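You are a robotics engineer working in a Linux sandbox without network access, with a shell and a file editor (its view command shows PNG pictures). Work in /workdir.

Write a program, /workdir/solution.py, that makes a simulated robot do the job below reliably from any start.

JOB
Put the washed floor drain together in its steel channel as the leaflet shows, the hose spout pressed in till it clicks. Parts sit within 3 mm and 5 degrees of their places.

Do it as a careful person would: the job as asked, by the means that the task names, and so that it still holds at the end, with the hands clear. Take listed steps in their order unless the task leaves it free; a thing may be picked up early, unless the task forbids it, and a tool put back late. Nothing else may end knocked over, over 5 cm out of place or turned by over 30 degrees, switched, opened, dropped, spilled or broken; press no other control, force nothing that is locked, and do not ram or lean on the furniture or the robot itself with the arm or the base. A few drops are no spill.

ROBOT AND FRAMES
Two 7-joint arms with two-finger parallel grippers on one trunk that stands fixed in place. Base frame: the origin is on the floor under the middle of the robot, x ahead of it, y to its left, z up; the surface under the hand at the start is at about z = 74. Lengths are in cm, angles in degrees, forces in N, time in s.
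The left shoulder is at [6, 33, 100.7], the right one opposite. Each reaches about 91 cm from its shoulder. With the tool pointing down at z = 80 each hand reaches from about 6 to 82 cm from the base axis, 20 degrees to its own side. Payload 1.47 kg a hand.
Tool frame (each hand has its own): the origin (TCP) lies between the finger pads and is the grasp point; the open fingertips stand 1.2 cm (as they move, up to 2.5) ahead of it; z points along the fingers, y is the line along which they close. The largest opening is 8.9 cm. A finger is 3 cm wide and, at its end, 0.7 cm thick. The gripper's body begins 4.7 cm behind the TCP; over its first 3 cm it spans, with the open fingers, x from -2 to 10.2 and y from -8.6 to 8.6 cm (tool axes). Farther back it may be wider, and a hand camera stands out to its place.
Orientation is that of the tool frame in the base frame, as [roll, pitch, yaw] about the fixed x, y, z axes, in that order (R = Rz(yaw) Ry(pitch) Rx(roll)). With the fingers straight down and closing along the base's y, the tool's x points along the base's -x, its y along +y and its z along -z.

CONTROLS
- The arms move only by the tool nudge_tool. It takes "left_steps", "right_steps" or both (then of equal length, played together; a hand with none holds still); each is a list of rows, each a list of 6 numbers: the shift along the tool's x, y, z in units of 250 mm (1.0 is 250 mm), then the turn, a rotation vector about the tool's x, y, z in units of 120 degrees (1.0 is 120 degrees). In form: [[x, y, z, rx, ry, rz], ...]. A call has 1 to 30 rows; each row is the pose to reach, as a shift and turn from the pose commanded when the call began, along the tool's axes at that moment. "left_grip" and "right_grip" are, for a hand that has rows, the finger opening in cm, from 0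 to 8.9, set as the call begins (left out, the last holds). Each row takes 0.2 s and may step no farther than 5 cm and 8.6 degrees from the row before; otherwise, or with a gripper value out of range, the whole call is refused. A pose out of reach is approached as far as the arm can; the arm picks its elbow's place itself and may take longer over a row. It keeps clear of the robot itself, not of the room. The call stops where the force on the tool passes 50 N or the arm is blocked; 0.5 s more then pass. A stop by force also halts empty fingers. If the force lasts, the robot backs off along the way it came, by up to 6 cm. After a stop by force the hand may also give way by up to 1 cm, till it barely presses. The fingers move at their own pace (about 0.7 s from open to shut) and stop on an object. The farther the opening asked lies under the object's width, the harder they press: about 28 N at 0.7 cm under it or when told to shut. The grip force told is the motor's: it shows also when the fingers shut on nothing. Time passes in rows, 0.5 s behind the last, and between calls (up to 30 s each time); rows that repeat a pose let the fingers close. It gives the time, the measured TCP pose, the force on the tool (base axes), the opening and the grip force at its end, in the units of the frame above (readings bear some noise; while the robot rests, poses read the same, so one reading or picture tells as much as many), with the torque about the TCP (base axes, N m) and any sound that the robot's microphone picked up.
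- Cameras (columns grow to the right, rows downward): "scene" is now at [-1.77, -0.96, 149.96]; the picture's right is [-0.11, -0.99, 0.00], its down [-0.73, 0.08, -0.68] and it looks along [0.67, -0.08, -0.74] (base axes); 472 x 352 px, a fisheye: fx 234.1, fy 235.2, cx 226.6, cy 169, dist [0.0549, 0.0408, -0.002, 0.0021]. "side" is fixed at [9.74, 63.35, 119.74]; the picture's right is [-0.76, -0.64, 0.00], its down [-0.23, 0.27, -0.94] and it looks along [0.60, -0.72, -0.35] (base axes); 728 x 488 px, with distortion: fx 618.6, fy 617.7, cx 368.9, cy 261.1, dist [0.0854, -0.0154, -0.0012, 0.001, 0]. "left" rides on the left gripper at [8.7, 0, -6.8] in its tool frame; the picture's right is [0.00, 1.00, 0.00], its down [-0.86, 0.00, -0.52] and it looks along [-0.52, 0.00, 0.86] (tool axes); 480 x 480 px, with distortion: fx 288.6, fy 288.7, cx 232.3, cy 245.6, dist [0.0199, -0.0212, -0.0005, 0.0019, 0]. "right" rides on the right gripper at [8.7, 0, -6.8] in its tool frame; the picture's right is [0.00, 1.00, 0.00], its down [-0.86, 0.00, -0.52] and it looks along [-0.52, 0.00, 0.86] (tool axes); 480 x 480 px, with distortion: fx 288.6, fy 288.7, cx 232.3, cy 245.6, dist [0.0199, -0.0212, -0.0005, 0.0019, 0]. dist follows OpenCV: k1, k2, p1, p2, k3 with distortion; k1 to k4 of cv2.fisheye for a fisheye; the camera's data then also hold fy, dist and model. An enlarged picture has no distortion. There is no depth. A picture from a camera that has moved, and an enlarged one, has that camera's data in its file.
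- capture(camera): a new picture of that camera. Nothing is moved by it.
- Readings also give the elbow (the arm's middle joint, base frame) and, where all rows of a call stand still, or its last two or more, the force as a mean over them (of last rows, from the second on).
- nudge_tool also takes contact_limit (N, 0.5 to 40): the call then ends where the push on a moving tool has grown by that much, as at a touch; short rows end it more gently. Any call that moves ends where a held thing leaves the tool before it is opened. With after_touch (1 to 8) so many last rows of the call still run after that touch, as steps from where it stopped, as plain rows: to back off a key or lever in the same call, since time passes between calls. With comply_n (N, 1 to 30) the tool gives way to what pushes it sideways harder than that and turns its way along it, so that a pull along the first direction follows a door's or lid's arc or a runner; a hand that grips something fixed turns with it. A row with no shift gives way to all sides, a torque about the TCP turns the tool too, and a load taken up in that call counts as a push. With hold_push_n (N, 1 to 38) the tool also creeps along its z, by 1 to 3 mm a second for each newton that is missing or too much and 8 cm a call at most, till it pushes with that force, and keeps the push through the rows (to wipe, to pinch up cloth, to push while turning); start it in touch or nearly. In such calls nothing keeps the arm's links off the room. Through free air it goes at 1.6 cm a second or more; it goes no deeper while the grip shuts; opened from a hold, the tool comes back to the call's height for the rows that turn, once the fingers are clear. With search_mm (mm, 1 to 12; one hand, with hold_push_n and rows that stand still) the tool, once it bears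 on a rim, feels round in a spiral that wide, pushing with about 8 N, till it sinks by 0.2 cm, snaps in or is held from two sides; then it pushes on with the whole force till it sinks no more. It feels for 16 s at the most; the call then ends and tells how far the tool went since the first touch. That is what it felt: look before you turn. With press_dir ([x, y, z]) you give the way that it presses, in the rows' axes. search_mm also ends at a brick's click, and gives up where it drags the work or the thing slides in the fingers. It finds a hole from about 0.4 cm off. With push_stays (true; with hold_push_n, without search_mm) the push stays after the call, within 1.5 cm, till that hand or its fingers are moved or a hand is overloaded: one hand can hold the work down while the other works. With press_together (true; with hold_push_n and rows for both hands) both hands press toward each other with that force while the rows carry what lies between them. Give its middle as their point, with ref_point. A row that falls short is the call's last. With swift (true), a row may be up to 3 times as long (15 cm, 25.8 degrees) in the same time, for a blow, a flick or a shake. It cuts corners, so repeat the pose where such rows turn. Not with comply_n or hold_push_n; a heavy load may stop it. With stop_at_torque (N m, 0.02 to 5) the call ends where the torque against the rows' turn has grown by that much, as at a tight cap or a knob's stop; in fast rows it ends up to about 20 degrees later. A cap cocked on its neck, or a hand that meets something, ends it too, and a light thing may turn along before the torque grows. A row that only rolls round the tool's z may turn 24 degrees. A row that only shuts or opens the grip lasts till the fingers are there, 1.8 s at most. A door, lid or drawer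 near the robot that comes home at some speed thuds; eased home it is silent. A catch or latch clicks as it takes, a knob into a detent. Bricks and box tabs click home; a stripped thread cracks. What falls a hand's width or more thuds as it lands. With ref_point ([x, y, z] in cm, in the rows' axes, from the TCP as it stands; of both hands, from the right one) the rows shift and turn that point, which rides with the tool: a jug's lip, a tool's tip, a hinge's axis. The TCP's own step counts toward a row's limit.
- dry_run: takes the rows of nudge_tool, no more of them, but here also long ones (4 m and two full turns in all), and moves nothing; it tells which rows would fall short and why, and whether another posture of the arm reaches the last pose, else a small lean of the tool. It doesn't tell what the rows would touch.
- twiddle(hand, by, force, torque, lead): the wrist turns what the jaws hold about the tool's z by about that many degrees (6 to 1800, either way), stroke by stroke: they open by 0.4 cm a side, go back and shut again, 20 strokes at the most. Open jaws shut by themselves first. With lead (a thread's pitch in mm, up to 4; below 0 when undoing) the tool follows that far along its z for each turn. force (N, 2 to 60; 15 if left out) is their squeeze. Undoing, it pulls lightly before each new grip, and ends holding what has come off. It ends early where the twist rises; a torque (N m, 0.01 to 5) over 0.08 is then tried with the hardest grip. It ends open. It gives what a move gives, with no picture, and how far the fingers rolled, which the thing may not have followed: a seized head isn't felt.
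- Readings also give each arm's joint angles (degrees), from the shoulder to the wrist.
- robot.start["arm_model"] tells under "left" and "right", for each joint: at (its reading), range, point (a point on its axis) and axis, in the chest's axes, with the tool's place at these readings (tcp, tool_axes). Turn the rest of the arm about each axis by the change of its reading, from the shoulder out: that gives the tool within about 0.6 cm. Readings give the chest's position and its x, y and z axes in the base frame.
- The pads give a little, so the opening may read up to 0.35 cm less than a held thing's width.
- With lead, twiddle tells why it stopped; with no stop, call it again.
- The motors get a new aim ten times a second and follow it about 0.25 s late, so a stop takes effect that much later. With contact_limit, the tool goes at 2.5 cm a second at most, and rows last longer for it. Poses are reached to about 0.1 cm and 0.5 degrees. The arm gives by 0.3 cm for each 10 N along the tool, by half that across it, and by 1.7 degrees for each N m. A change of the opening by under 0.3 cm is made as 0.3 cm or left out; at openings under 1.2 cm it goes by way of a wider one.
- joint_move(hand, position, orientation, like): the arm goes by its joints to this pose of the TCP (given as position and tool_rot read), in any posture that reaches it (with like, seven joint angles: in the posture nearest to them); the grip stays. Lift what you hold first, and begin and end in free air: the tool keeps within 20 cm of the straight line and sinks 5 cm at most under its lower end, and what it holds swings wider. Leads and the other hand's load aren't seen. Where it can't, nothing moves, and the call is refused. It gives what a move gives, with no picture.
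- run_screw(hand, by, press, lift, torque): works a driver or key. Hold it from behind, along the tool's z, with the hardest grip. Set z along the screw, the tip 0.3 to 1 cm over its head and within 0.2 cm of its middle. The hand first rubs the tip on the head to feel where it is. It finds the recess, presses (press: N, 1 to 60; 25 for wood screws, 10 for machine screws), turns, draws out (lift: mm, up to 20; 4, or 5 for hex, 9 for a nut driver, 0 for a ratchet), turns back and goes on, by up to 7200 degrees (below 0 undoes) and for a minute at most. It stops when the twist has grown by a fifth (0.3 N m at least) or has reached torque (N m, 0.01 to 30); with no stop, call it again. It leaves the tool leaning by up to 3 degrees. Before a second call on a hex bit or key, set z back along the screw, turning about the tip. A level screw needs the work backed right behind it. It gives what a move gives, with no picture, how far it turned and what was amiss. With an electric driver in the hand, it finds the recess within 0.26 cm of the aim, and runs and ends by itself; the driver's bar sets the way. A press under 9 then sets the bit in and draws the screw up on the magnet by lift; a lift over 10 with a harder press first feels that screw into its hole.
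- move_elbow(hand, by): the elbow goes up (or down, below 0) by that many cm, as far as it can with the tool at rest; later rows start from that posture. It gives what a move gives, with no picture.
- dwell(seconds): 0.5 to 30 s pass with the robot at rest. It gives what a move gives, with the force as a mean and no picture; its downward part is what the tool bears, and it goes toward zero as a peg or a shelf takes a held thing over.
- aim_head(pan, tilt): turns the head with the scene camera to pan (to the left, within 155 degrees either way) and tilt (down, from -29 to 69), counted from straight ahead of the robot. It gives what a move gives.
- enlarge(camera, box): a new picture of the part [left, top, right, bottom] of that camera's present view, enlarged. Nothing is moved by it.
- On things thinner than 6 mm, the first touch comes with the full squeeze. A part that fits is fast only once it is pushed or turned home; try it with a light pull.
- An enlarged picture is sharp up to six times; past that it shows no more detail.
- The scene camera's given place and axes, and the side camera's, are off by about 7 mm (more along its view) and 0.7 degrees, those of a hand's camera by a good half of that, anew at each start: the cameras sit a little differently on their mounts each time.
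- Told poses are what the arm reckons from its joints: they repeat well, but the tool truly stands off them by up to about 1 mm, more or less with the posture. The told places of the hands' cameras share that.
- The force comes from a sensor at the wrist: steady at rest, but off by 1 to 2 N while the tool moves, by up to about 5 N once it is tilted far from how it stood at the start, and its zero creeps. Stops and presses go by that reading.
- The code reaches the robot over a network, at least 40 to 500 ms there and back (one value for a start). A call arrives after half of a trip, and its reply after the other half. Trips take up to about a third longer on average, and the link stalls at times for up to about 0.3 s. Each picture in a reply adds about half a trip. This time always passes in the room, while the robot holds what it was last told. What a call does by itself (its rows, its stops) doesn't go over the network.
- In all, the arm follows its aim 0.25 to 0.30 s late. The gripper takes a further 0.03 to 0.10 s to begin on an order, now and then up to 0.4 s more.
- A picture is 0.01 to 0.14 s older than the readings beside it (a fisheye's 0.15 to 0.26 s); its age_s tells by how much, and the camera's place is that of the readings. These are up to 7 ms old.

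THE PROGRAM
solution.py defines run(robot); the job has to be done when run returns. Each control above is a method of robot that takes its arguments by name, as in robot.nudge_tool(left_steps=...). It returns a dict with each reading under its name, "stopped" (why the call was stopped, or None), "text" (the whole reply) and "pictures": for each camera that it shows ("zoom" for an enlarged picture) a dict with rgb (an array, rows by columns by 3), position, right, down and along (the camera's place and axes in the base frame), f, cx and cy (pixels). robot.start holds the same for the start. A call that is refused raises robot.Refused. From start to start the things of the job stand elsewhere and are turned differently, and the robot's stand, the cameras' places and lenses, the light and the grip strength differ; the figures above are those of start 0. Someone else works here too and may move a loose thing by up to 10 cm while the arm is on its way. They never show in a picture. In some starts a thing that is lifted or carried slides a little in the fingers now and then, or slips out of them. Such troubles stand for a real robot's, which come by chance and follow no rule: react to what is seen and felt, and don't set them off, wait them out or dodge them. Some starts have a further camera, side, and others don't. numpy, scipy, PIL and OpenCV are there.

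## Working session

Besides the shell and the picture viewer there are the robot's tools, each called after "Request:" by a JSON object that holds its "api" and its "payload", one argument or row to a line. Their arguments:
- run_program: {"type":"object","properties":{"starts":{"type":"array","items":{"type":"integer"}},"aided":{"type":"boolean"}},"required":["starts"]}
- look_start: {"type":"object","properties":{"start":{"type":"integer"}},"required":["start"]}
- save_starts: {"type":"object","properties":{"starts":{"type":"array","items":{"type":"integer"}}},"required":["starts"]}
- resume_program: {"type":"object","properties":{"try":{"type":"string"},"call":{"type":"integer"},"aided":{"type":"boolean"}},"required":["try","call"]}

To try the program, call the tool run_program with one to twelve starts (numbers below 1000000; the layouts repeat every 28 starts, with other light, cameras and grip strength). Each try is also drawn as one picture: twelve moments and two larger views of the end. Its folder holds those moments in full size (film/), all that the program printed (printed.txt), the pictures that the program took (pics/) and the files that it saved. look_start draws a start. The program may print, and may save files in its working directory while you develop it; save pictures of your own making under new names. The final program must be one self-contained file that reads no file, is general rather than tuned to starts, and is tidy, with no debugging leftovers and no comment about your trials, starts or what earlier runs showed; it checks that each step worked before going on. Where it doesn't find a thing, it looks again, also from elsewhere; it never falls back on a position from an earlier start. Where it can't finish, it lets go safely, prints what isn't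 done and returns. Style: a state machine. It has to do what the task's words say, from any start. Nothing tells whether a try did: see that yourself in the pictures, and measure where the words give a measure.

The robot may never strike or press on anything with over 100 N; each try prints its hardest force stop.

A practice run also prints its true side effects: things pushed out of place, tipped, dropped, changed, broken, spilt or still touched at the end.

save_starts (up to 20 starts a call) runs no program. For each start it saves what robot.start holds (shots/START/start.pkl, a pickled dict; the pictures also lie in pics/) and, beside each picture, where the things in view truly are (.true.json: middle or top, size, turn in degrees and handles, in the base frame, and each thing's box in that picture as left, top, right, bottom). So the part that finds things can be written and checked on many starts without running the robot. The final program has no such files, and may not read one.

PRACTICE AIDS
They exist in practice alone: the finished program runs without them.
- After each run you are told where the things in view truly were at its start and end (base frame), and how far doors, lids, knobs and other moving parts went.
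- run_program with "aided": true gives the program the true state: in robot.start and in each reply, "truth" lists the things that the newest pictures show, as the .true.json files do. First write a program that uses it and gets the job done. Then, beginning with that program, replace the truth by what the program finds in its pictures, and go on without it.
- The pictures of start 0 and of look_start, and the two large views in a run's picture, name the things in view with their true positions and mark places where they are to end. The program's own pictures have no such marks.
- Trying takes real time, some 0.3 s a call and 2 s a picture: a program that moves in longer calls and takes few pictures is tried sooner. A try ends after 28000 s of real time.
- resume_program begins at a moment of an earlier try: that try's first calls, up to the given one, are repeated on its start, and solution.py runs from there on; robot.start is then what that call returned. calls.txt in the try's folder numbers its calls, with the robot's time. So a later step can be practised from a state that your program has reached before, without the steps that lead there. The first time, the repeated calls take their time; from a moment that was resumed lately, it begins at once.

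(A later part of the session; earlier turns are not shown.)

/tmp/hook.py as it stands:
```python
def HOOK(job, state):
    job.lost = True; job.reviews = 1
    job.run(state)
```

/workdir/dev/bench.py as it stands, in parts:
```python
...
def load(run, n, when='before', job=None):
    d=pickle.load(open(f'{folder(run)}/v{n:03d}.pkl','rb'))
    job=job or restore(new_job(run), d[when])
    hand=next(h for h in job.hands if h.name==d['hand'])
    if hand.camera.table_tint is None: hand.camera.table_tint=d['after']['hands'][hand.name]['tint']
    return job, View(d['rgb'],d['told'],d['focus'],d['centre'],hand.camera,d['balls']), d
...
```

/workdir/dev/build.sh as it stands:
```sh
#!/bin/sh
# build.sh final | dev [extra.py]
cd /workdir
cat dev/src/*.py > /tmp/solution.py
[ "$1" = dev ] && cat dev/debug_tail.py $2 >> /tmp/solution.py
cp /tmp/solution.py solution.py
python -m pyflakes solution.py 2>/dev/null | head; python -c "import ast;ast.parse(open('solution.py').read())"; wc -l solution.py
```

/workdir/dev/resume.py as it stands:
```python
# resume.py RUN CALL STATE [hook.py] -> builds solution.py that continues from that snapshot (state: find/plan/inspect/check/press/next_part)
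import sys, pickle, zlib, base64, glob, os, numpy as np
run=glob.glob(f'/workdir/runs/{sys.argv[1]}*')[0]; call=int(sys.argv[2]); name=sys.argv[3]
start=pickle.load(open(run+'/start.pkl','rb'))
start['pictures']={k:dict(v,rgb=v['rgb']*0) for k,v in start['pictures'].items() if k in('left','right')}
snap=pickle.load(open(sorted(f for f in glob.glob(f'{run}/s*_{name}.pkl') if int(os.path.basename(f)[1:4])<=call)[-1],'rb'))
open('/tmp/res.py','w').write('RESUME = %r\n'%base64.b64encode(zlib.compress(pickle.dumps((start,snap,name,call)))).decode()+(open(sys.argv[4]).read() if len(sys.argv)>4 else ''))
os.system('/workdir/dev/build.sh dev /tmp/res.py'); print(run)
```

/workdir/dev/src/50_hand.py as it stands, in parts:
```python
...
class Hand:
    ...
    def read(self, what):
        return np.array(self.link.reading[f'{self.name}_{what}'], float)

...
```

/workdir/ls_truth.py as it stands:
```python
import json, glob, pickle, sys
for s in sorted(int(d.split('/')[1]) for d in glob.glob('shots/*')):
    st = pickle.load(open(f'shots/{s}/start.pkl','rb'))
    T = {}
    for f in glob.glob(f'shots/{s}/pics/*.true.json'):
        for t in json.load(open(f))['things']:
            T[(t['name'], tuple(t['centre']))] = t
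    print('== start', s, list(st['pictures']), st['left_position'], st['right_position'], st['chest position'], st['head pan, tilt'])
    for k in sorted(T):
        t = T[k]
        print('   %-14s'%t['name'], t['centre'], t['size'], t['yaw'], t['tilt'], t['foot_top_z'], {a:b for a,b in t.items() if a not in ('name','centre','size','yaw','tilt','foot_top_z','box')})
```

```bash
cd /workdir; grep -v "^  c\|^    v" runs/025_start12/log.txt | cut -c1-150; sed -n 240,272p runs/024_start37/log.txt | cut -c1-170
```

```text
PLAN hair comb real 670 call 431
  -> PICK left cost 20.78 grip [-0.74  0.22  1.89] lean 46 w 2.5739982117749243
PICK hair comb real 676 call 431
INSPECT hair comb real 698 call 445
  -> PUT_DOWN left cost 16.69 grip [-0.75  0.13  1.86] lean 47 w 2.5739982117749243
PUT_DOWN hair comb real 700 call 446
FIND hair comb real 714 call 453
PLAN hair comb real 722 call 458
  -> PICK right cost 0.27 grip [-0.   0.   3.2] lean 0 w 1.4
PICK hair comb real 722 call 458
INSPECT hair comb real 743 call 471
  -> SEAT right cost 0.28 grip [ 0.06 -0.14  3.42] lean 0 w 1.4
SEAT hair comb real 744 call 472
INSPECT hair comb real 768 call 483
  -> SEAT right cost 0.08 grip [ 0.01 -0.38  3.36] lean 5 w 1.4
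SEAT hair comb real 769 call 484
CHECK hair comb real 808 call 502
NEXT_PART hair comb real 816 call 507
FIND hair comb real 816 call 507
PLAN hair comb real 825 call 512
  -> PICK right cost 0.46 grip [-0.   0.   3.2] lean 0 w 1.4
PICK hair comb real 825 call 512
INSPECT hair comb real 839 call 522
  -> SEAT right cost 0.86 grip [-0.02 -0.08  3.29] lean 1 w 1.4
SEAT hair comb real 841 call 523
CHECK hair comb real 881 call 537
NEXT_PART hair comb real 889 call 543
REVIEW grate real 889 call 543
FIND grate real 902 call 549
PLAN grate real 913 call 555
  -> PICK right cost 2.77 grip [-0.   -1.07  3.25] lean 30 w 4
PICK grate real 916 call 555
INSPECT grate real 936 call 566
  -> SEAT right cost 0.97 grip [-0.03  1.1   3.36] lean 30 w 4
SEAT grate real 938 call 567
CHECK grate real 994 call 589
NEXT_PART grate real 1003 call 595
FIND hose spout real 1003 call 595
PLAN hose spout real 1012 call 600
  -> PICK right cost 5.38 grip [0.93 0.   1.3 ] lean 105 w 4.2
PICK hose spout real 1015 call 600
INSPECT hose spout real 1031 call 610
  -> HAND_OVER right cost 5.37 grip [ 0.   -0.    3.72] lean 0 w 4.2
HAND_OVER hose spout real 1033 call 611
INSPECT hose spout real 1076 call 627
  -> SEAT left cost 0.55 grip [-0.11  0.01  3.78] lean 1 w 4.2
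SEAT hose spout real 1078 call 628
CHECK hose spout real 1102 call 638
PRESS hose spout real 1110 call 643
CHECK hose spout real 1133 call 652
NEXT_PART hose spout real 1142 call 658
FINISH hose spout real 1142 call 658
    v52 0.17 0.57 0.20 0.18 0.57 0.19 J0.74 J1.60 J0.89 J0.76 J1.60 J0.90  | hannel e[ 0.01  0.03 -0.01] tilt 0/0 | r trap e[ 0.02  0.03 -0.03] tilt 81/82
FIND odour trap real 503 call 194
  c195 nudge l n5 t511 [57.91  8.07 90.72] F [ 0.3 -0.2  0.9] w 4.39 0.1 q [22 23  4 97 -2 60 12] 
    v53 J1.24 J0.72 0.22 0.16 0.43 0.42 0.26 0.52 J0.00 J0.66 J1.14 J1.01 J0.99 J1.23  | hannel e[ 0.01  0.03 -0.01] tilt 0/0 | r trap e[ 0.01  0.01 -0.03] tilt 81/82
  c197 nudge l n12 t520 [64.54 17.14 90.58] F [ 0.1 -0.1  0.6] w 4.39 0.0 q [ 6 48  0 57 23 94 48] 
    v54 0.51 0.17 0.14 J1.48 J0.83 J0.86 0.51 0.29 0.25 0.18 J1.47 J1.22 J0.88 J1.07  | hannel e[ 0.01  0.03 -0.01] tilt 0/0 | r trap e[-0.    0.01 -0.04] tilt 81/82
PLAN odour trap real 522 call 198
MAKE_ROOM odour trap real 532 call 198
  c199 nudge l n11 t535 [61.66 15.25 89.02] F [ 0.4 -0.3  0.7] w 8.84 0.0 q [17 26  1 95  0 59 14] 
  c200 nudge l n16 L6 t539 [61.72 15.25 82.9 ] F [ 0.4 -0.1  1. ] w 8.84 0.0 q [17 31  1 98  0 51 14] 
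  c201 nudge l n21 L30 t544 [57.2  15.63 83.32] F [ 8.6 -0.3  2.9] w 8.89 0.5 q [ 18  23   1 110   0  47  14] 
  c202 nudge l n4 t546 [61.23 15.19 82.59] F [0.2 0.  0.9] w 8.84 0.1 q [ 17  30   1 100   0  50  13] 
  c203 nudge l n4 t548 [61.2  15.15 87.29] F [0.3 0.  1.1] w 8.84 0.0 q [17 26  1 98 -1 56 14] 
  c204 nudge l n7 t550 [ 60.47  15.55 104.77] F [ 0.4 -0.3  0.9] w 8.84 0.1 q [17 19  1 79  0 82 18] 
    v55 0.35 0.22 J1.67 J0.73 0.36  | hannel e[ 3.41 -0.37 -0.01] tilt 0/0 | r trap e[-0.    0.01 -0.04] tilt 81/82
  c206 nudge l n10 t555 [ 55.11  10.95 104.95] F [ 0.4 -0.4  1. ] w 8.84 0.0 q [ 16  12   9  89  -2  79 -36] 
  c207 nudge l n9 t558 [ 50.95   8.33 104.93] F [0.5 0.  1.1] w 8.84 0.1 q [ 16   7  14  95  -2  78 -75] 
    v56 0.33 0.50 0.20 J1.55 J2.12 J1.11 0.50  | hannel e[ 0.05 -0.1   0.01] tilt 0/0 | r trap e[-0.    0.01 -0.04] tilt 81/82
  c209 nudge l n12 t564 [ 51.12  14.11 104.91] F [ 0.4 -0.1  1.1] w 8.84 0.0 q [ 14   2   9 101  -1  77  -9] 
  c210 nudge l n11 t568 [ 50.55  19.14 104.95] F [0.3 0.1 1. ] w 8.84 0.0 q [ 11  -2   6 106  -1  77  52] 
  c211 nudge l n11 t571 [ 49.74  23.35 104.91] F [ 0.2 -0.3  1. ] w 8.84 0.1 q [  7  -6   5 110   1  76 102] 
    v57 0.53 0.58 0.58 J2.38 J2.43 J2.42 0.58 0.54  | hannel e[ 0.01 -0.08 -0.02] tilt 0/0 | r trap e[-0.    0.01 -0.04] tilt 81/82
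FIND odour trap real 569 call 212
  c213 nudge l n9 t577 [57.45 10.04 90.64] F [ 0.3 -0.1  0.7] w 8.84 0.1 q [ 14  21  12 100  -5  59  72] 
    v58 0.15 0.50 0.16 J1.00 J1.97 J1.31  | hannel e[ 0.01 -0.08 -0.02] tilt 0/0 | r trap e[-0.01  0.01 -0.03] tilt 81/82
  c215 nudge l n9 t582 [57.18  8.36 90.69] F [ 0.4 -0.1  0.9] w 8.84 0.1 q [ 8 23 20 98 -9 61 18] 
  c216 nudge l n9 t584 [56.88  6.75 90.66] F [ 0.4 -0.3  0.9] w 8.84 0.1 q [  4  25  28  97 -13  61 -24] 
    v59 0.53 0.15 0.12 J2.13 J1.04 J0.77  | hannel e[ 0.01 -0.08 -0.02] tilt 0/0 | r trap e[-0.02 -0.01 -0.08] tilt 81/82
PLAN odour trap real 580 call 217
  TROUBLE there is no way to take the odour trap
RECOVER odour trap real 587 call 217
  c218 nudge l n6 t595 [ 54.77  10.52 104.87] F [ 0.4 -0.2  1. ] w 8.84 0.1 q [  2  13  26  89  -6  79 -16] 
    v60 0.51 0.51 0.51 J2.13 J2.13 J2.12 0.51  | hannel e[ 0.04 -0.08 -0.01] tilt 0/0 | r trap e[-0.02 -0.01 -0.08] tilt 81/82
```

```bash
cd /workdir; python dev/resume.py 024_start37 198 plan
```

```text
2084 solution.py
/workdir/runs/024_start37
```

Request:
{"api": "resume_program", "payload": {
  "try": "024_start37",
  "call": 198,
  "aided": true
}}

```text
start 37: the program ran to its end; ended at 1357 s after 370 calls; force stops 0; side effects: none; picture: runs/026_start37/film.png
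truly, at the start (base frame, cm): drain channel middle [53.1, 15.9, 79.3], turned -95.0 degrees; drain seal middle [65.0, 47.9, 75.2], turned 133.0 degrees; odour trap middle [73.6, 20.8, 76.7], turned -75.0 degrees; dip tube middle [60.5, 38.7, 76.4], turned 13.0 degrees; hair basket middle [72.0, 12.1, 75.4], turned 136.0 degrees; hair comb middle [66.2, -5.2, 75.1], turned -110.0 degrees; hair comb middle [64.0, -19.6, 75.1], turned -10.0 degrees; drain grate middle [82.7, -18.1, 75.0], turned -84.0 degrees; hose spout middle [54.4, -20.2, 75.8], turned 99.0 degrees
truly, at the end (base frame, cm): drain channel middle [49.7, 16.2, 79.3], turned -94.0 degrees; drain seal middle [49.7, 16.2, 78.9], turned 28.0 degrees; odour trap middle [49.7, 16.2, 78.4], turned 74.0 degrees; dip tube middle [49.7, 16.2, 79.4], turned 8.0 degrees; hair basket middle [49.7, 16.2, 82.5], turned -153.0 degrees; hair comb middle [50.4, 24.9, 82.6], turned -94.0 degrees; hair comb middle [49.0, 7.4, 82.6], turned -94.0 degrees; drain grate middle [49.6, 16.2, 85.0], turned -94.0 degrees; hose spout middle [49.6, 16.2, 87.7], turned 73.0 degrees
The odour trap sits within 0.8 mm and 0.5 degrees of its place.
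The dip tube sits within 0.3 mm and 0.7 degrees of its place.
The hair basket sits within 0.7 mm and 0.4 degrees of its place.
The hair comb sits within 0.3 mm and 0.8 degrees of its place.
The hair comb sits within 0.6 mm and 0.3 degrees of its place.
The grate sits within 1.0 mm and 0.7 degrees of its place.
The hose spout sits within 0.8 mm and 0.0 degrees of its place.
The drain is put together.
real 1155 s, calls 568, pictures 114
```

```bash
cd /workdir; grep -v "^  c\|^    v" runs/026_start37/log.txt | cut -c1-150 | head -24; dev/build.sh dev
```

```text
PLAN odour trap real 341 call 198
MAKE_ROOM odour trap real 352 call 198
FIND odour trap real 377 call 208
PLAN odour trap real 386 call 213
  -> PICK left cost 10.01 grip [-0.42  0.31  2.74] lean 98 w 6.896961013791124
PICK odour trap real 397 call 213
INSPECT odour trap real 421 call 224
  -> HAND_OVER left cost 3.76 grip [-0.   0.   6.4] lean 0 w 5.4
HAND_OVER odour trap real 424 call 225
INSPECT odour trap real 461 call 240
  -> SEAT right cost 0.49 grip [0.03 0.04 6.38] lean 1 w 5.4
SEAT odour trap real 462 call 241
CHECK odour trap real 555 call 278
NEXT_PART odour trap real 562 call 283
FIND dip tube real 562 call 283
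PLAN dip tube real 578 call 292
  -> PICK left cost 0.42 grip [0.   0.   5.98] lean 0 w 5.2
PICK dip tube real 579 call 292
INSPECT dip tube real 595 call 301
  -> SEAT left cost 0.30 grip [0.05 0.02 6.03] lean 0 w 5.2
SEAT dip tube real 596 call 302
CHECK dip tube real 624 call 314
NEXT_PART dip tube real 631 call 319
FIND hair basket real 631 call 319
2083 solution.py
```

Request:
{"api": "run_program", "payload": {
  "starts": [28,29,30,32],
  "aided": true
}}

```text
start 28: the program ran to its end; ended at 850 s after 430 calls; force stops 0; side effects: none; picture: runs/027_start28/film.png
truly, at the start (base frame, cm): drain channel middle [55.0, -0.3, 79.3], turned 141.0 degrees; drain seal middle [75.3, -4.8, 75.2], turned -83.0 degrees; odour trap middle [59.4, 25.2, 76.7], turned -47.0 degrees; dip tube middle [76.5, 21.2, 76.4], turned 9.0 degrees; hair basket middle [66.4, 34.6, 75.4], turned -97.0 degrees; hair comb middle [50.9, -21.4, 75.1], turned -28.0 degrees; hair comb middle [62.9, -26.1, 75.1], turned -4.0 degrees; drain grate middle [89.7, -29.2, 75.0], turned 1.0 degrees; hose spout middle [60.8, -49.0, 75.8], turned 135.0 degrees
truly, at the end (base frame, cm): drain channel middle [55.0, -0.3, 79.3], turned 141.0 degrees; drain seal middle [55.1, -0.3, 78.9], turned -20.0 degrees; odour trap middle [55.1, -0.3, 78.3], turned -29.0 degrees; dip tube middle [55.1, -0.3, 79.4], turned 10.0 degrees; hair basket middle [55.1, -0.3, 82.4], turned -98.0 degrees; hair comb middle [48.2, 5.3, 82.6], turned -39.0 degrees; hair comb middle [61.9, -5.8, 82.6], turned 141.0 degrees; drain grate middle [55.1, -0.3, 85.0], turned -39.0 degrees; hose spout middle [55.1, -0.3, 87.7], turned -69.0 degrees
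PICK: the seal is not where it was
The seal sits within 0.6 mm and 0.1 degrees of its place.
The odour trap sits within 0.6 mm and 0.3 degrees of its place.
The dip tube sits within 0.9 mm and 0.4 degrees of its place.
The hair basket sits within 0.8 mm and 0.4 degrees of its place.
The hair comb sits within 0.9 mm and 0.2 degrees of its place.
The hair comb sits within 0.7 mm and 0.4 degrees of its place.
The grate sits within 0.3 mm and 0.2 degrees of its place.
The hose spout sits within 0.4 mm and 0.0 degrees of its place.
The drain is put together.
real 791 s, calls 430, pictures 132

start 29: the program ran to its end; ended at 954 s after 493 calls; force stops 0; side effects: none; picture: runs/027_start29/film.png
truly, at the start (base frame, cm): drain channel middle [51.3, -1.6, 79.3], turned -37.0 degrees; drain seal middle [72.1, 32.5, 75.2], turned 116.0 degrees; odour trap middle [57.5, 29.3, 76.7], turned 149.0 degrees; dip tube middle [75.3, 20.1, 76.4], turned -83.0 degrees; hair basket middle [74.6, 7.1, 75.4], turned -91.0 degrees; hair comb middle [51.8, -40.6, 75.1], turned 136.0 degrees; hair comb middle [47.7, -19.8, 75.1], turned 103.0 degrees; drain grate middle [85.5, -40.4, 75.0], turned 118.0 degrees; hose spout middle [47.6, -31.5, 75.8], turned 9.0 degrees
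truly, at the end (base frame, cm): drain channel middle [51.3, -1.6, 79.3], turned -37.0 degrees; drain seal middle [51.3, -1.6, 78.9], turned 84.0 degrees; odour trap middle [51.3, -1.6, 78.3], turned 169.0 degrees; dip tube middle [51.3, -1.6, 79.4], turned -81.0 degrees; hair basket middle [51.3, -1.6, 82.4], turned -57.0 degrees; hair comb middle [44.2, 3.7, 82.6], turned 143.0 degrees; hair comb middle [58.3, -6.9, 82.6], turned 143.0 degrees; drain grate middle [51.2, -1.5, 85.0], turned 143.0 degrees; hose spout middle [51.2, -1.5, 87.7], turned 99.0 degrees
The seal sits within 0.4 mm and 0.2 degrees of its place.
The odour trap sits within 0.1 mm and 0.6 degrees of its place.
The dip tube sits within 0.9 mm and 0.0 degrees of its place.
The hair basket sits within 0.8 mm and 0.4 degrees of its place.
The hair comb sits within 0.8 mm and 0.4 degrees of its place.
The hair comb sits within 0.2 mm and 0.7 degrees of its place.
The grate sits within 0.5 mm and 0.4 degrees of its place.
The hose spout sits within 0.3 mm and 0.2 degrees of its place.
The drain is put together.
real 916 s, calls 493, pictures 141

start 30: the program ran to its end; ended at 937 s after 439 calls; force stops 0; side effects: none; picture: runs/027_start30/film.png
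truly, at the start (base frame, cm): drain channel middle [48.6, 14.0, 79.3], turned -1.0 degrees; drain seal middle [71.3, 13.9, 75.2], turned -170.0 degrees; odour trap middle [54.1, 25.8, 76.7], turned -132.0 degrees; dip tube middle [66.3, 41.4, 76.4], turned -8.0 degrees; hair basket middle [69.5, 28.2, 75.4], turned 172.0 degrees; hair comb middle [76.8, 0.0, 75.1], turned -6.0 degrees; hair comb middle [52.1, -2.5, 75.1], turned 91.0 degrees; drain grate middle [89.3, -9.8, 75.0], turned -90.0 degrees; hose spout middle [55.1, -23.9, 75.8], turned -155.0 degrees
truly, at the end (base frame, cm): drain channel middle [48.6, 14.0, 79.3], turned -1.0 degrees; drain seal middle [48.6, 14.0, 78.9], turned 97.0 degrees; odour trap middle [48.7, 14.0, 78.4], turned -126.0 degrees; dip tube middle [48.7, 14.0, 79.4], turned -3.0 degrees; hair basket middle [48.7, 14.0, 82.5], turned 88.0 degrees; hair comb middle [57.4, 13.9, 82.6], turned -1.0 degrees; hair comb middle [39.8, 14.2, 82.6], turned 179.0 degrees; drain grate middle [48.7, 14.1, 85.0], turned -1.0 degrees; hose spout middle [48.7, 14.1, 87.7], turned -60.0 degrees
The seal sits within 0.6 mm and 0.4 degrees of its place.
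The odour trap sits within 0.8 mm and 0.5 degrees of its place.
The dip tube sits within 1.1 mm and 0.5 degrees of its place.
PICK: the hair basket is not where it was
The hair basket sits within 1.1 mm and 0.4 degrees of its place.
The hair comb sits within 0.8 mm and 1.4 degrees of its place.
The hair comb sits within 0.8 mm and 0.8 degrees of its place.
The grate sits within 0.6 mm and 0.6 degrees of its place.
The hose spout sits within 0.3 mm and 0.2 degrees of its place.
The drain is put together.
real 853 s, calls 439, pictures 136

start 32: the program ran to its end; ended at 1299 s after 563 calls; force stops 0; side effects: none; picture: runs/027_start32/film.png
truly, at the start (base frame, cm): drain channel middle [51.4, -8.9, 79.3], turned -146.0 degrees; drain seal middle [53.5, 10.8, 75.2], turned -4.0 degrees; odour trap middle [72.5, 8.6, 76.7], turned 5.0 degrees; dip tube middle [65.4, 8.9, 76.4], turned 179.0 degrees; hair basket middle [52.9, 21.6, 75.4], turned 143.0 degrees; hair comb middle [42.3, -26.1, 75.1], turned -80.0 degrees; hair comb middle [78.6, -1.3, 75.1], turned -24.0 degrees; drain grate middle [75.2, -38.5, 75.0], turned -88.0 degrees; hose spout middle [59.6, -29.8, 75.8], turned 115.0 degrees
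truly, at the end (base frame, cm): drain channel middle [51.4, -8.9, 79.3], turned -145.0 degrees; drain seal middle [51.4, -8.9, 78.9], turned 32.0 degrees; odour trap middle [51.5, -8.9, 78.3], turned 7.0 degrees; dip tube middle [51.5, -8.9, 79.4], turned -177.0 degrees; hair basket middle [51.5, -8.9, 82.4], turned 50.0 degrees; hair comb middle [44.2, -13.9, 82.6], turned 35.0 degrees; hair comb middle [58.7, -4.0, 82.6], turned 35.0 degrees; drain grate middle [51.4, -9.0, 85.0], turned 35.0 degrees; hose spout middle [51.4, -9.0, 87.7], turned -70.0 degrees
The seal sits within 1.0 mm and 1.6 degrees of its place.
The odour trap sits within 0.8 mm and 0.7 degrees of its place.
The dip tube sits within 1.3 mm and 0.8 degrees of its place.
The hair basket sits within 1.0 mm and 0.2 degrees of its place.
The hair comb sits within 0.8 mm and 1.0 degrees of its place.
The hair comb sits within 0.5 mm and 0.6 degrees of its place.
The grate sits within 0.7 mm and 0.2 degrees of its place.
PICK: the hose spout has slipped out of the fingers
The hose spout sits within 0.7 mm and 0.2 degrees of its place.
The drain is put together.
real 1186 s, calls 563, pictures 169
```

```bash
cd /workdir; for s in 28 29 30 32; do echo == $s; grep -v "^  c\|^    v" runs/027_start$s/log.txt | cut -c1-110 | awk '{printf "%s; ", ($1=="->" ? "->"$2" "$3" "$5 : ($1=="TROUBLE" ? $0 : $1))}'; echo; grep -m3 "leaflet" runs/027_start$s/log.txt | cut -c1-220; done; ls runs/027_start28/pics | head -5
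```

```text
== 28
PREPARE; SURVEY; CALIBRATE; table; TAKE_STOCK; NEXT_PART; FIND; PLAN; ->PICK right 3.08; PICK;   TROUBLE the seal is not where it was; RECOVER; FIND; SEARCH; FIND; PLAN; ->PICK right 0.46; PICK; INSPECT; ->SEAT right 0.67; SEAT; CHECK; PRESS; CHECK; PRESS; CHECK; NEXT_PART; FIND; PLAN; ->PICK left 0.39; PICK; INSPECT; ->SEAT left 0.38; SEAT; CHECK; NEXT_PART; FIND; PLAN; ->PICK left 0.66; PICK; INSPECT; ->SEAT left 0.40; SEAT; CHECK; NEXT_PART; FIND; PLAN; ->PICK left 0.55; PICK; INSPECT; ->SEAT left 0.68; SEAT; CHECK; NEXT_PART; FIND; PLAN; ->PICK right 0.38; PICK; INSPECT; ->SEAT right 0.79; SEAT; CHECK; NEXT_PART; FIND; PLAN; ->PICK right 0.33; PICK; INSPECT; ->SEAT right 0.32; SEAT; CHECK; NEXT_PART; REVIEW; FIND; PLAN; ->PICK right 3.97; PICK; INSPECT; ->SEAT right 0.93; SEAT; CHECK; NEXT_PART; FIND; PLAN; ->PICK right 5.38; PICK; INSPECT; ->HAND_OVER right 5.38; HAND_OVER; INSPECT; ->SEAT left 0.28; SEAT; CHECK; PRESS; CHECK; NEXT_PART; FINISH; 
== 29
PREPARE; SURVEY; CALIBRATE; table; TAKE_STOCK; NEXT_PART; FIND; PLAN; ->PICK left 0.45; PICK; INSPECT; ->PUT_DOWN left 6.40; PUT_DOWN; FIND; PLAN; ->PICK right 0.43; PICK; INSPECT; ->SEAT right 0.37; SEAT; CHECK; PRESS; CHECK; PRESS; CHECK; NEXT_PART; FIND; PLAN; ->PICK left 0.40; PICK; INSPECT; ->SEAT left 0.47; SEAT; CHECK; NEXT_PART; FIND; PLAN; ->PICK left 0.56; PICK; INSPECT; ->SEAT left 0.40; SEAT; CHECK; NEXT_PART; FIND; PLAN; ->PICK left 1.14; PICK; INSPECT; ->SEAT left 0.71; SEAT; CHECK; NEXT_PART; FIND; PLAN; ->PICK left 0.35; PICK; INSPECT; ->SEAT left 0.46; SEAT; CHECK; NEXT_PART; FIND; PLAN; ->PICK right 0.30; PICK; INSPECT; ->SEAT right 0.48; SEAT; INSPECT; ->SEAT right 0.39; SEAT; CHECK; NEXT_PART; REVIEW; FIND; PLAN; ->PICK right 2.42; PICK; INSPECT; ->SEAT right 1.03; SEAT; CHECK; NEXT_PART;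 FIND; PLAN; ->PICK left 6.08; PICK; INSPECT; ->HAND_OVER left 5.86; HAND_OVER; INSPECT; ->SEAT right 0.52; SEAT; CHECK; PRESS; CHECK; NEXT_PART; FINISH; 
== 30
PREPARE; SURVEY; CALIBRATE; table; TAKE_STOCK; NEXT_PART; FIND; PLAN; ->PICK left 0.44; PICK; INSPECT; ->SEAT left 0.86; SEAT; CHECK; PRESS; CHECK; NEXT_PART; FIND; PLAN; ->PICK left 0.46; PICK; INSPECT; ->SEAT left 0.21; SEAT; CHECK; NEXT_PART; FIND; PLAN; ->PICK left 0.36; PICK; INSPECT; ->SEAT left 0.36; SEAT; CHECK; NEXT_PART; FIND; PLAN; ->PICK left 0.45; PICK;   TROUBLE the hair basket is not where it was; RECOVER; FIND; SEARCH; FIND; PLAN; ->PICK left 0.47; PICK; INSPECT; ->PUT_DOWN left 6.40; PUT_DOWN; FIND; PLAN; ->PICK left 0.44; PICK; INSPECT; ->SEAT left 0.56; SEAT; CHECK; NEXT_PART; FIND; PLAN; ->PICK right 3.35; PICK; INSPECT; ->SEAT right 0.52; SEAT; CHECK; NEXT_PART; FIND; PLAN; ->PICK right 0.20; PICK; INSPECT; ->SEAT right 0.57; SEAT; CHECK; NEXT_PART; REVIEW; FIND; PLAN; ->PICK right 5.79; PICK; INSPECT; ->SEAT right 1.33; SEAT; CHECK; NEXT_PART; FIND; PLAN; ->PICK right 5.42; PICK; INSPECT; ->HAND_OVER right 5.47; HAND_OVER; INSPECT; ->SEAT left 0.31; SEAT; CHECK; PRESS; CHECK; NEXT_PART; FINISH; 
== 32
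PREPARE; SURVEY; CALIBRATE; table; TAKE_STOCK; NEXT_PART; FIND; PLAN; ->PICK right 0.44; PICK; INSPECT; ->SEAT right 0.60; SEAT; CHECK; PRESS; CHECK; PRESS; CHECK; NEXT_PART; FIND; PLAN; ->PICK left 0.69; PICK; INSPECT; ->SEAT left 0.35; SEAT; CHECK; PRESS; CHECK; NEXT_PART; FIND; PLAN; ->PICK left 0.35; PICK; INSPECT; ->SEAT left 0.35; SEAT; CHECK; NEXT_PART; FIND; PLAN; ->PICK left 0.60; PICK; INSPECT; ->PUT_DOWN left 6.20; PUT_DOWN; FIND; PLAN; ->PICK right 0.54; PICK; INSPECT; ->SEAT right 0.86; SEAT; CHECK; NEXT_PART; FIND; PLAN; ->PICK right 2.82; PICK; INSPECT; ->SEAT right 0.52; SEAT; CHECK; NEXT_PART; FIND; SEARCH; TAKE_STOCK; FIND; SEARCH; FIND; PLAN; ->PICK left 2.24; PICK; INSPECT; ->SEAT left 0.82; SEAT; INSPECT; ->PUT_DOWN left 6.28; PUT_DOWN; FIND; PLAN; ->PICK left 0.36; PICK; INSPECT; ->SEAT left 0.46; SEAT; INSPECT; ->SEAT left 0.41; SEAT; CHECK; NEXT_PART; REVIEW; FIND; PLAN; ->PICK right 0.67; PICK; INSPECT; ->SEAT right 0.90; SEAT; CHECK; NEXT_PART; FIND; PLAN; ->PICK right 5.42; PICK;   TROUBLE the hose spout has slipped out of the fingers; RECOVER; FIND; SEARCH; FIND; PLAN; ->PICK right 6.27; PICK; INSPECT; ->HAND_OVER right 5.53; HAND_OVER; INSPECT; ->SEAT left 0.44; SEAT; CHECK; PRESS; CHECK; NEXT_PART; FINISH; 
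000_left.json
000_left.png
000_right.json
000_right.png
000_scene.json
```

View /workdir/runs/027_start32/film.png

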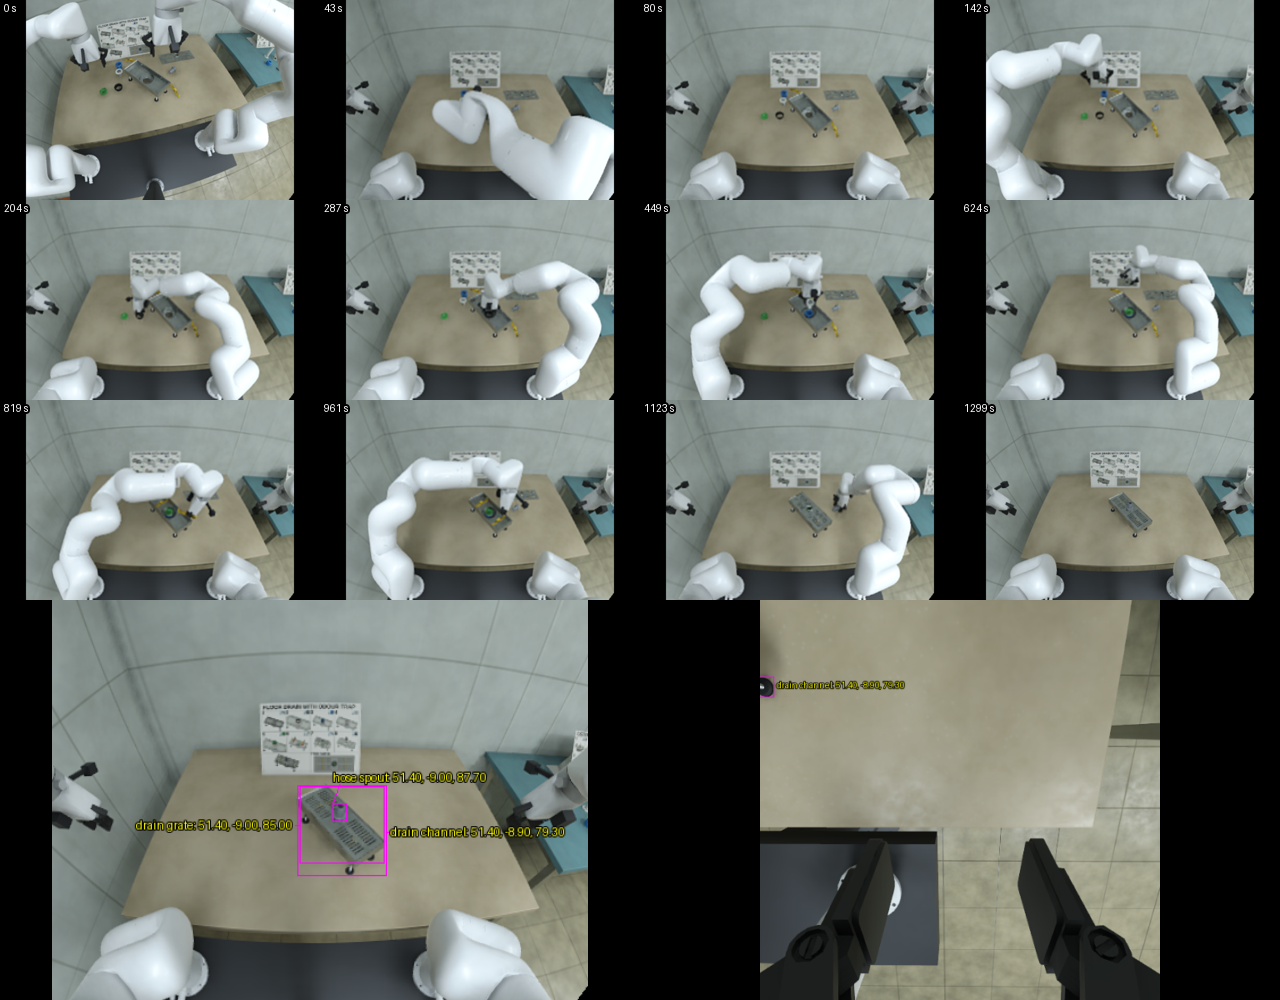

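```bash
cd /workdir; cat > /tmp/lf.py <<'E'
import pickle, glob, numpy as np, sys
np.set_printoptions(precision=2, suppress=True)
for d in sorted(glob.glob('runs/%s_start*'%sys.argv[1])):
    out=[]
    for pat in ('s*_calibrate.pkl','s*_next_part.pkl'):
        s=pickle.load(open(sorted(glob.glob(d+'/'+pat))[0],'rb'))
        T=s['things'][0][1]
        out.append(None if T is None else (T[:3,3], round(np.degrees(np.arctan2(T[1,0],T[0,0])),1)))
    st=pickle.load(open(d+'/start.pkl','rb'))
    print(d,out,[ (x['name'],x.get('centre'),x.get('yaw')) for x in st.get('truth',[]) if 'leaf' in x['name']])
E
python /tmp/lf.py 027; ls runs/027_start32/pics | grep -i "zoom\|scene" | head -4; python ls_truth.py 2>/dev/null | head -3; grep -l leaflet shots/*/pics/*.true.json shots/*/*.true.json 2>/dev/null | head -3
```

```text
runs/027_start28 [(array([94.09,  6.35, 87.37]), np.float64(-1.2)), (array([94.99,  6.3 , 87.37]), np.float64(-0.3))] []
runs/027_start29 [(array([90.65,  1.7 , 87.37]), np.float64(2.0)), (array([90.61,  2.2 , 87.37]), np.float64(2.7))] []
runs/027_start30 [(array([87.18, 32.79, 87.37]), np.float64(-4.5)), (array([88.12, 33.69, 87.37]), np.float64(-3.3))] []
runs/027_start32 [(array([91.91, -0.71, 87.37]), np.float64(0.5)), (array([91.07,  0.05, 87.37]), np.float64(-0.1))] []
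000_scene.json
000_scene.png
007_zoom.json
007_zoom.png
== start 0 ['scene', 'right', 'left', 'side'] [37.66, 10.77, 106.66] [42.34, -18.72, 105.38] [0.01, 0.01, 100.69] [-6.5, 47.5]
   dip tube       [76.5, 21.2, 76.4] [5.2, 5.2, 4.8] 9.0 0 [74.0, 78.8] {}
   drain channel  [55.0, -0.3, 79.3] [30.0, 12.0, 10.7] 141.0 0 [74.0, 84.7] {}
```

```bash
cd /workdir; cp -r dev/src dev/src_v2; cat dev/src/*.py > /tmp/final.py; python - <<'E'
import ast,re,collections
src=open('/tmp/final.py').read()
tree=ast.parse(src)
defs=set()
for n in ast.walk(tree):
    if isinstance(n,(ast.FunctionDef,ast.ClassDef)): defs.add(n.name)
    if isinstance(n,ast.Name) and isinstance(n.ctx,ast.Store): defs.add(n.id)
    if isinstance(n,ast.Attribute) and isinstance(n.ctx,ast.Store): defs.add(n.attr)
    if isinstance(n,ast.alias): defs.add(n.asname or n.name)
loads=collections.Counter()
for n in ast.walk(tree):
    if isinstance(n,ast.Name) and isinstance(n.ctx,ast.Load): loads[n.id]+=1
    if isinstance(n,ast.Attribute) and isinstance(n.ctx,ast.Load): loads[n.attr]+=1
print('never read:',sorted(d for d in defs if not loads[d]))
# unused locals / args
for f in ast.walk(tree):
    if isinstance(f,ast.FunctionDef):
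        st={n.id for n in ast.walk(f) if isinstance(n,ast.Name) and isinstance(n.ctx,ast.Store)}|{a.arg for a in f.args.args}
        ld={n.id for n in ast.walk(f) if isinstance(n,ast.Name) and isinstance(n.ctx,ast.Load)}
        u=st-ld-{'_','self','cls'}
        if u: print(f.name,u)
L=src.split('\n')
for w in (100,110,120,130): print(w,sum(len(l)>w for l in L))
E
awk 'length>120{print FILENAME": "FNR": "length}' dev/src/*.py | sed 's/dev.src.//' | tr '\n' ' '
```

```text
never read: ['_', '__init__', 'calibrate', 'check', 'find', 'finish', 'hand_over', 'inspect', 'let_go', 'make_room', 'next_part', 'plan', 'prepare', 'press', 'recover', 'review', 'survey', 'take_stock']
100 233
110 121
120 46
130 8
10_geometry.py: 216: 123 20_gripper.py: 23: 130 25_parts.py: 36: 126 25_parts.py: 83: 123 25_parts.py: 97: 125 25_parts.py: 109: 131 25_parts.py: 113: 125 25_parts.py: 119: 121 25_parts.py: 122: 127 25_parts.py: 126: 147 30_vision.py: 8: 126 30_vision.py: 104: 123 30_vision.py: 143: 122 30_vision.py: 147: 121 30_vision.py: 186: 123 30_vision.py: 205: 126 30_vision.py: 227: 131 40_planning.py: 25: 126 40_planning.py: 66: 127 40_planning.py: 101: 123 40_planning.py: 139: 121 40_planning.py: 141: 130 40_planning.py: 148: 124 40_planning.py: 151: 125 40_planning.py: 159: 129 40_planning.py: 167: 132 40_planning.py: 213: 121 40_planning.py: 233: 129 40_planning.py: 238: 127 50_hand.py: 46: 131 50_hand.py: 181: 136 60_job.py: 162: 124 60_job.py: 193: 125 60_job.py: 281: 124 60_job.py: 297: 122 60_job.py: 302: 127 60_job.py: 307: 124 60_job.py: 319: 122 60_job.py: 344: 121 60_job.py: 347: 138 60_job.py: 413: 130 60_job.py: 457: 122 60_job.py: 491: 135 60_job.py: 647: 125 60_job.py: 658: 125 60_job.py: 671: 125 
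```

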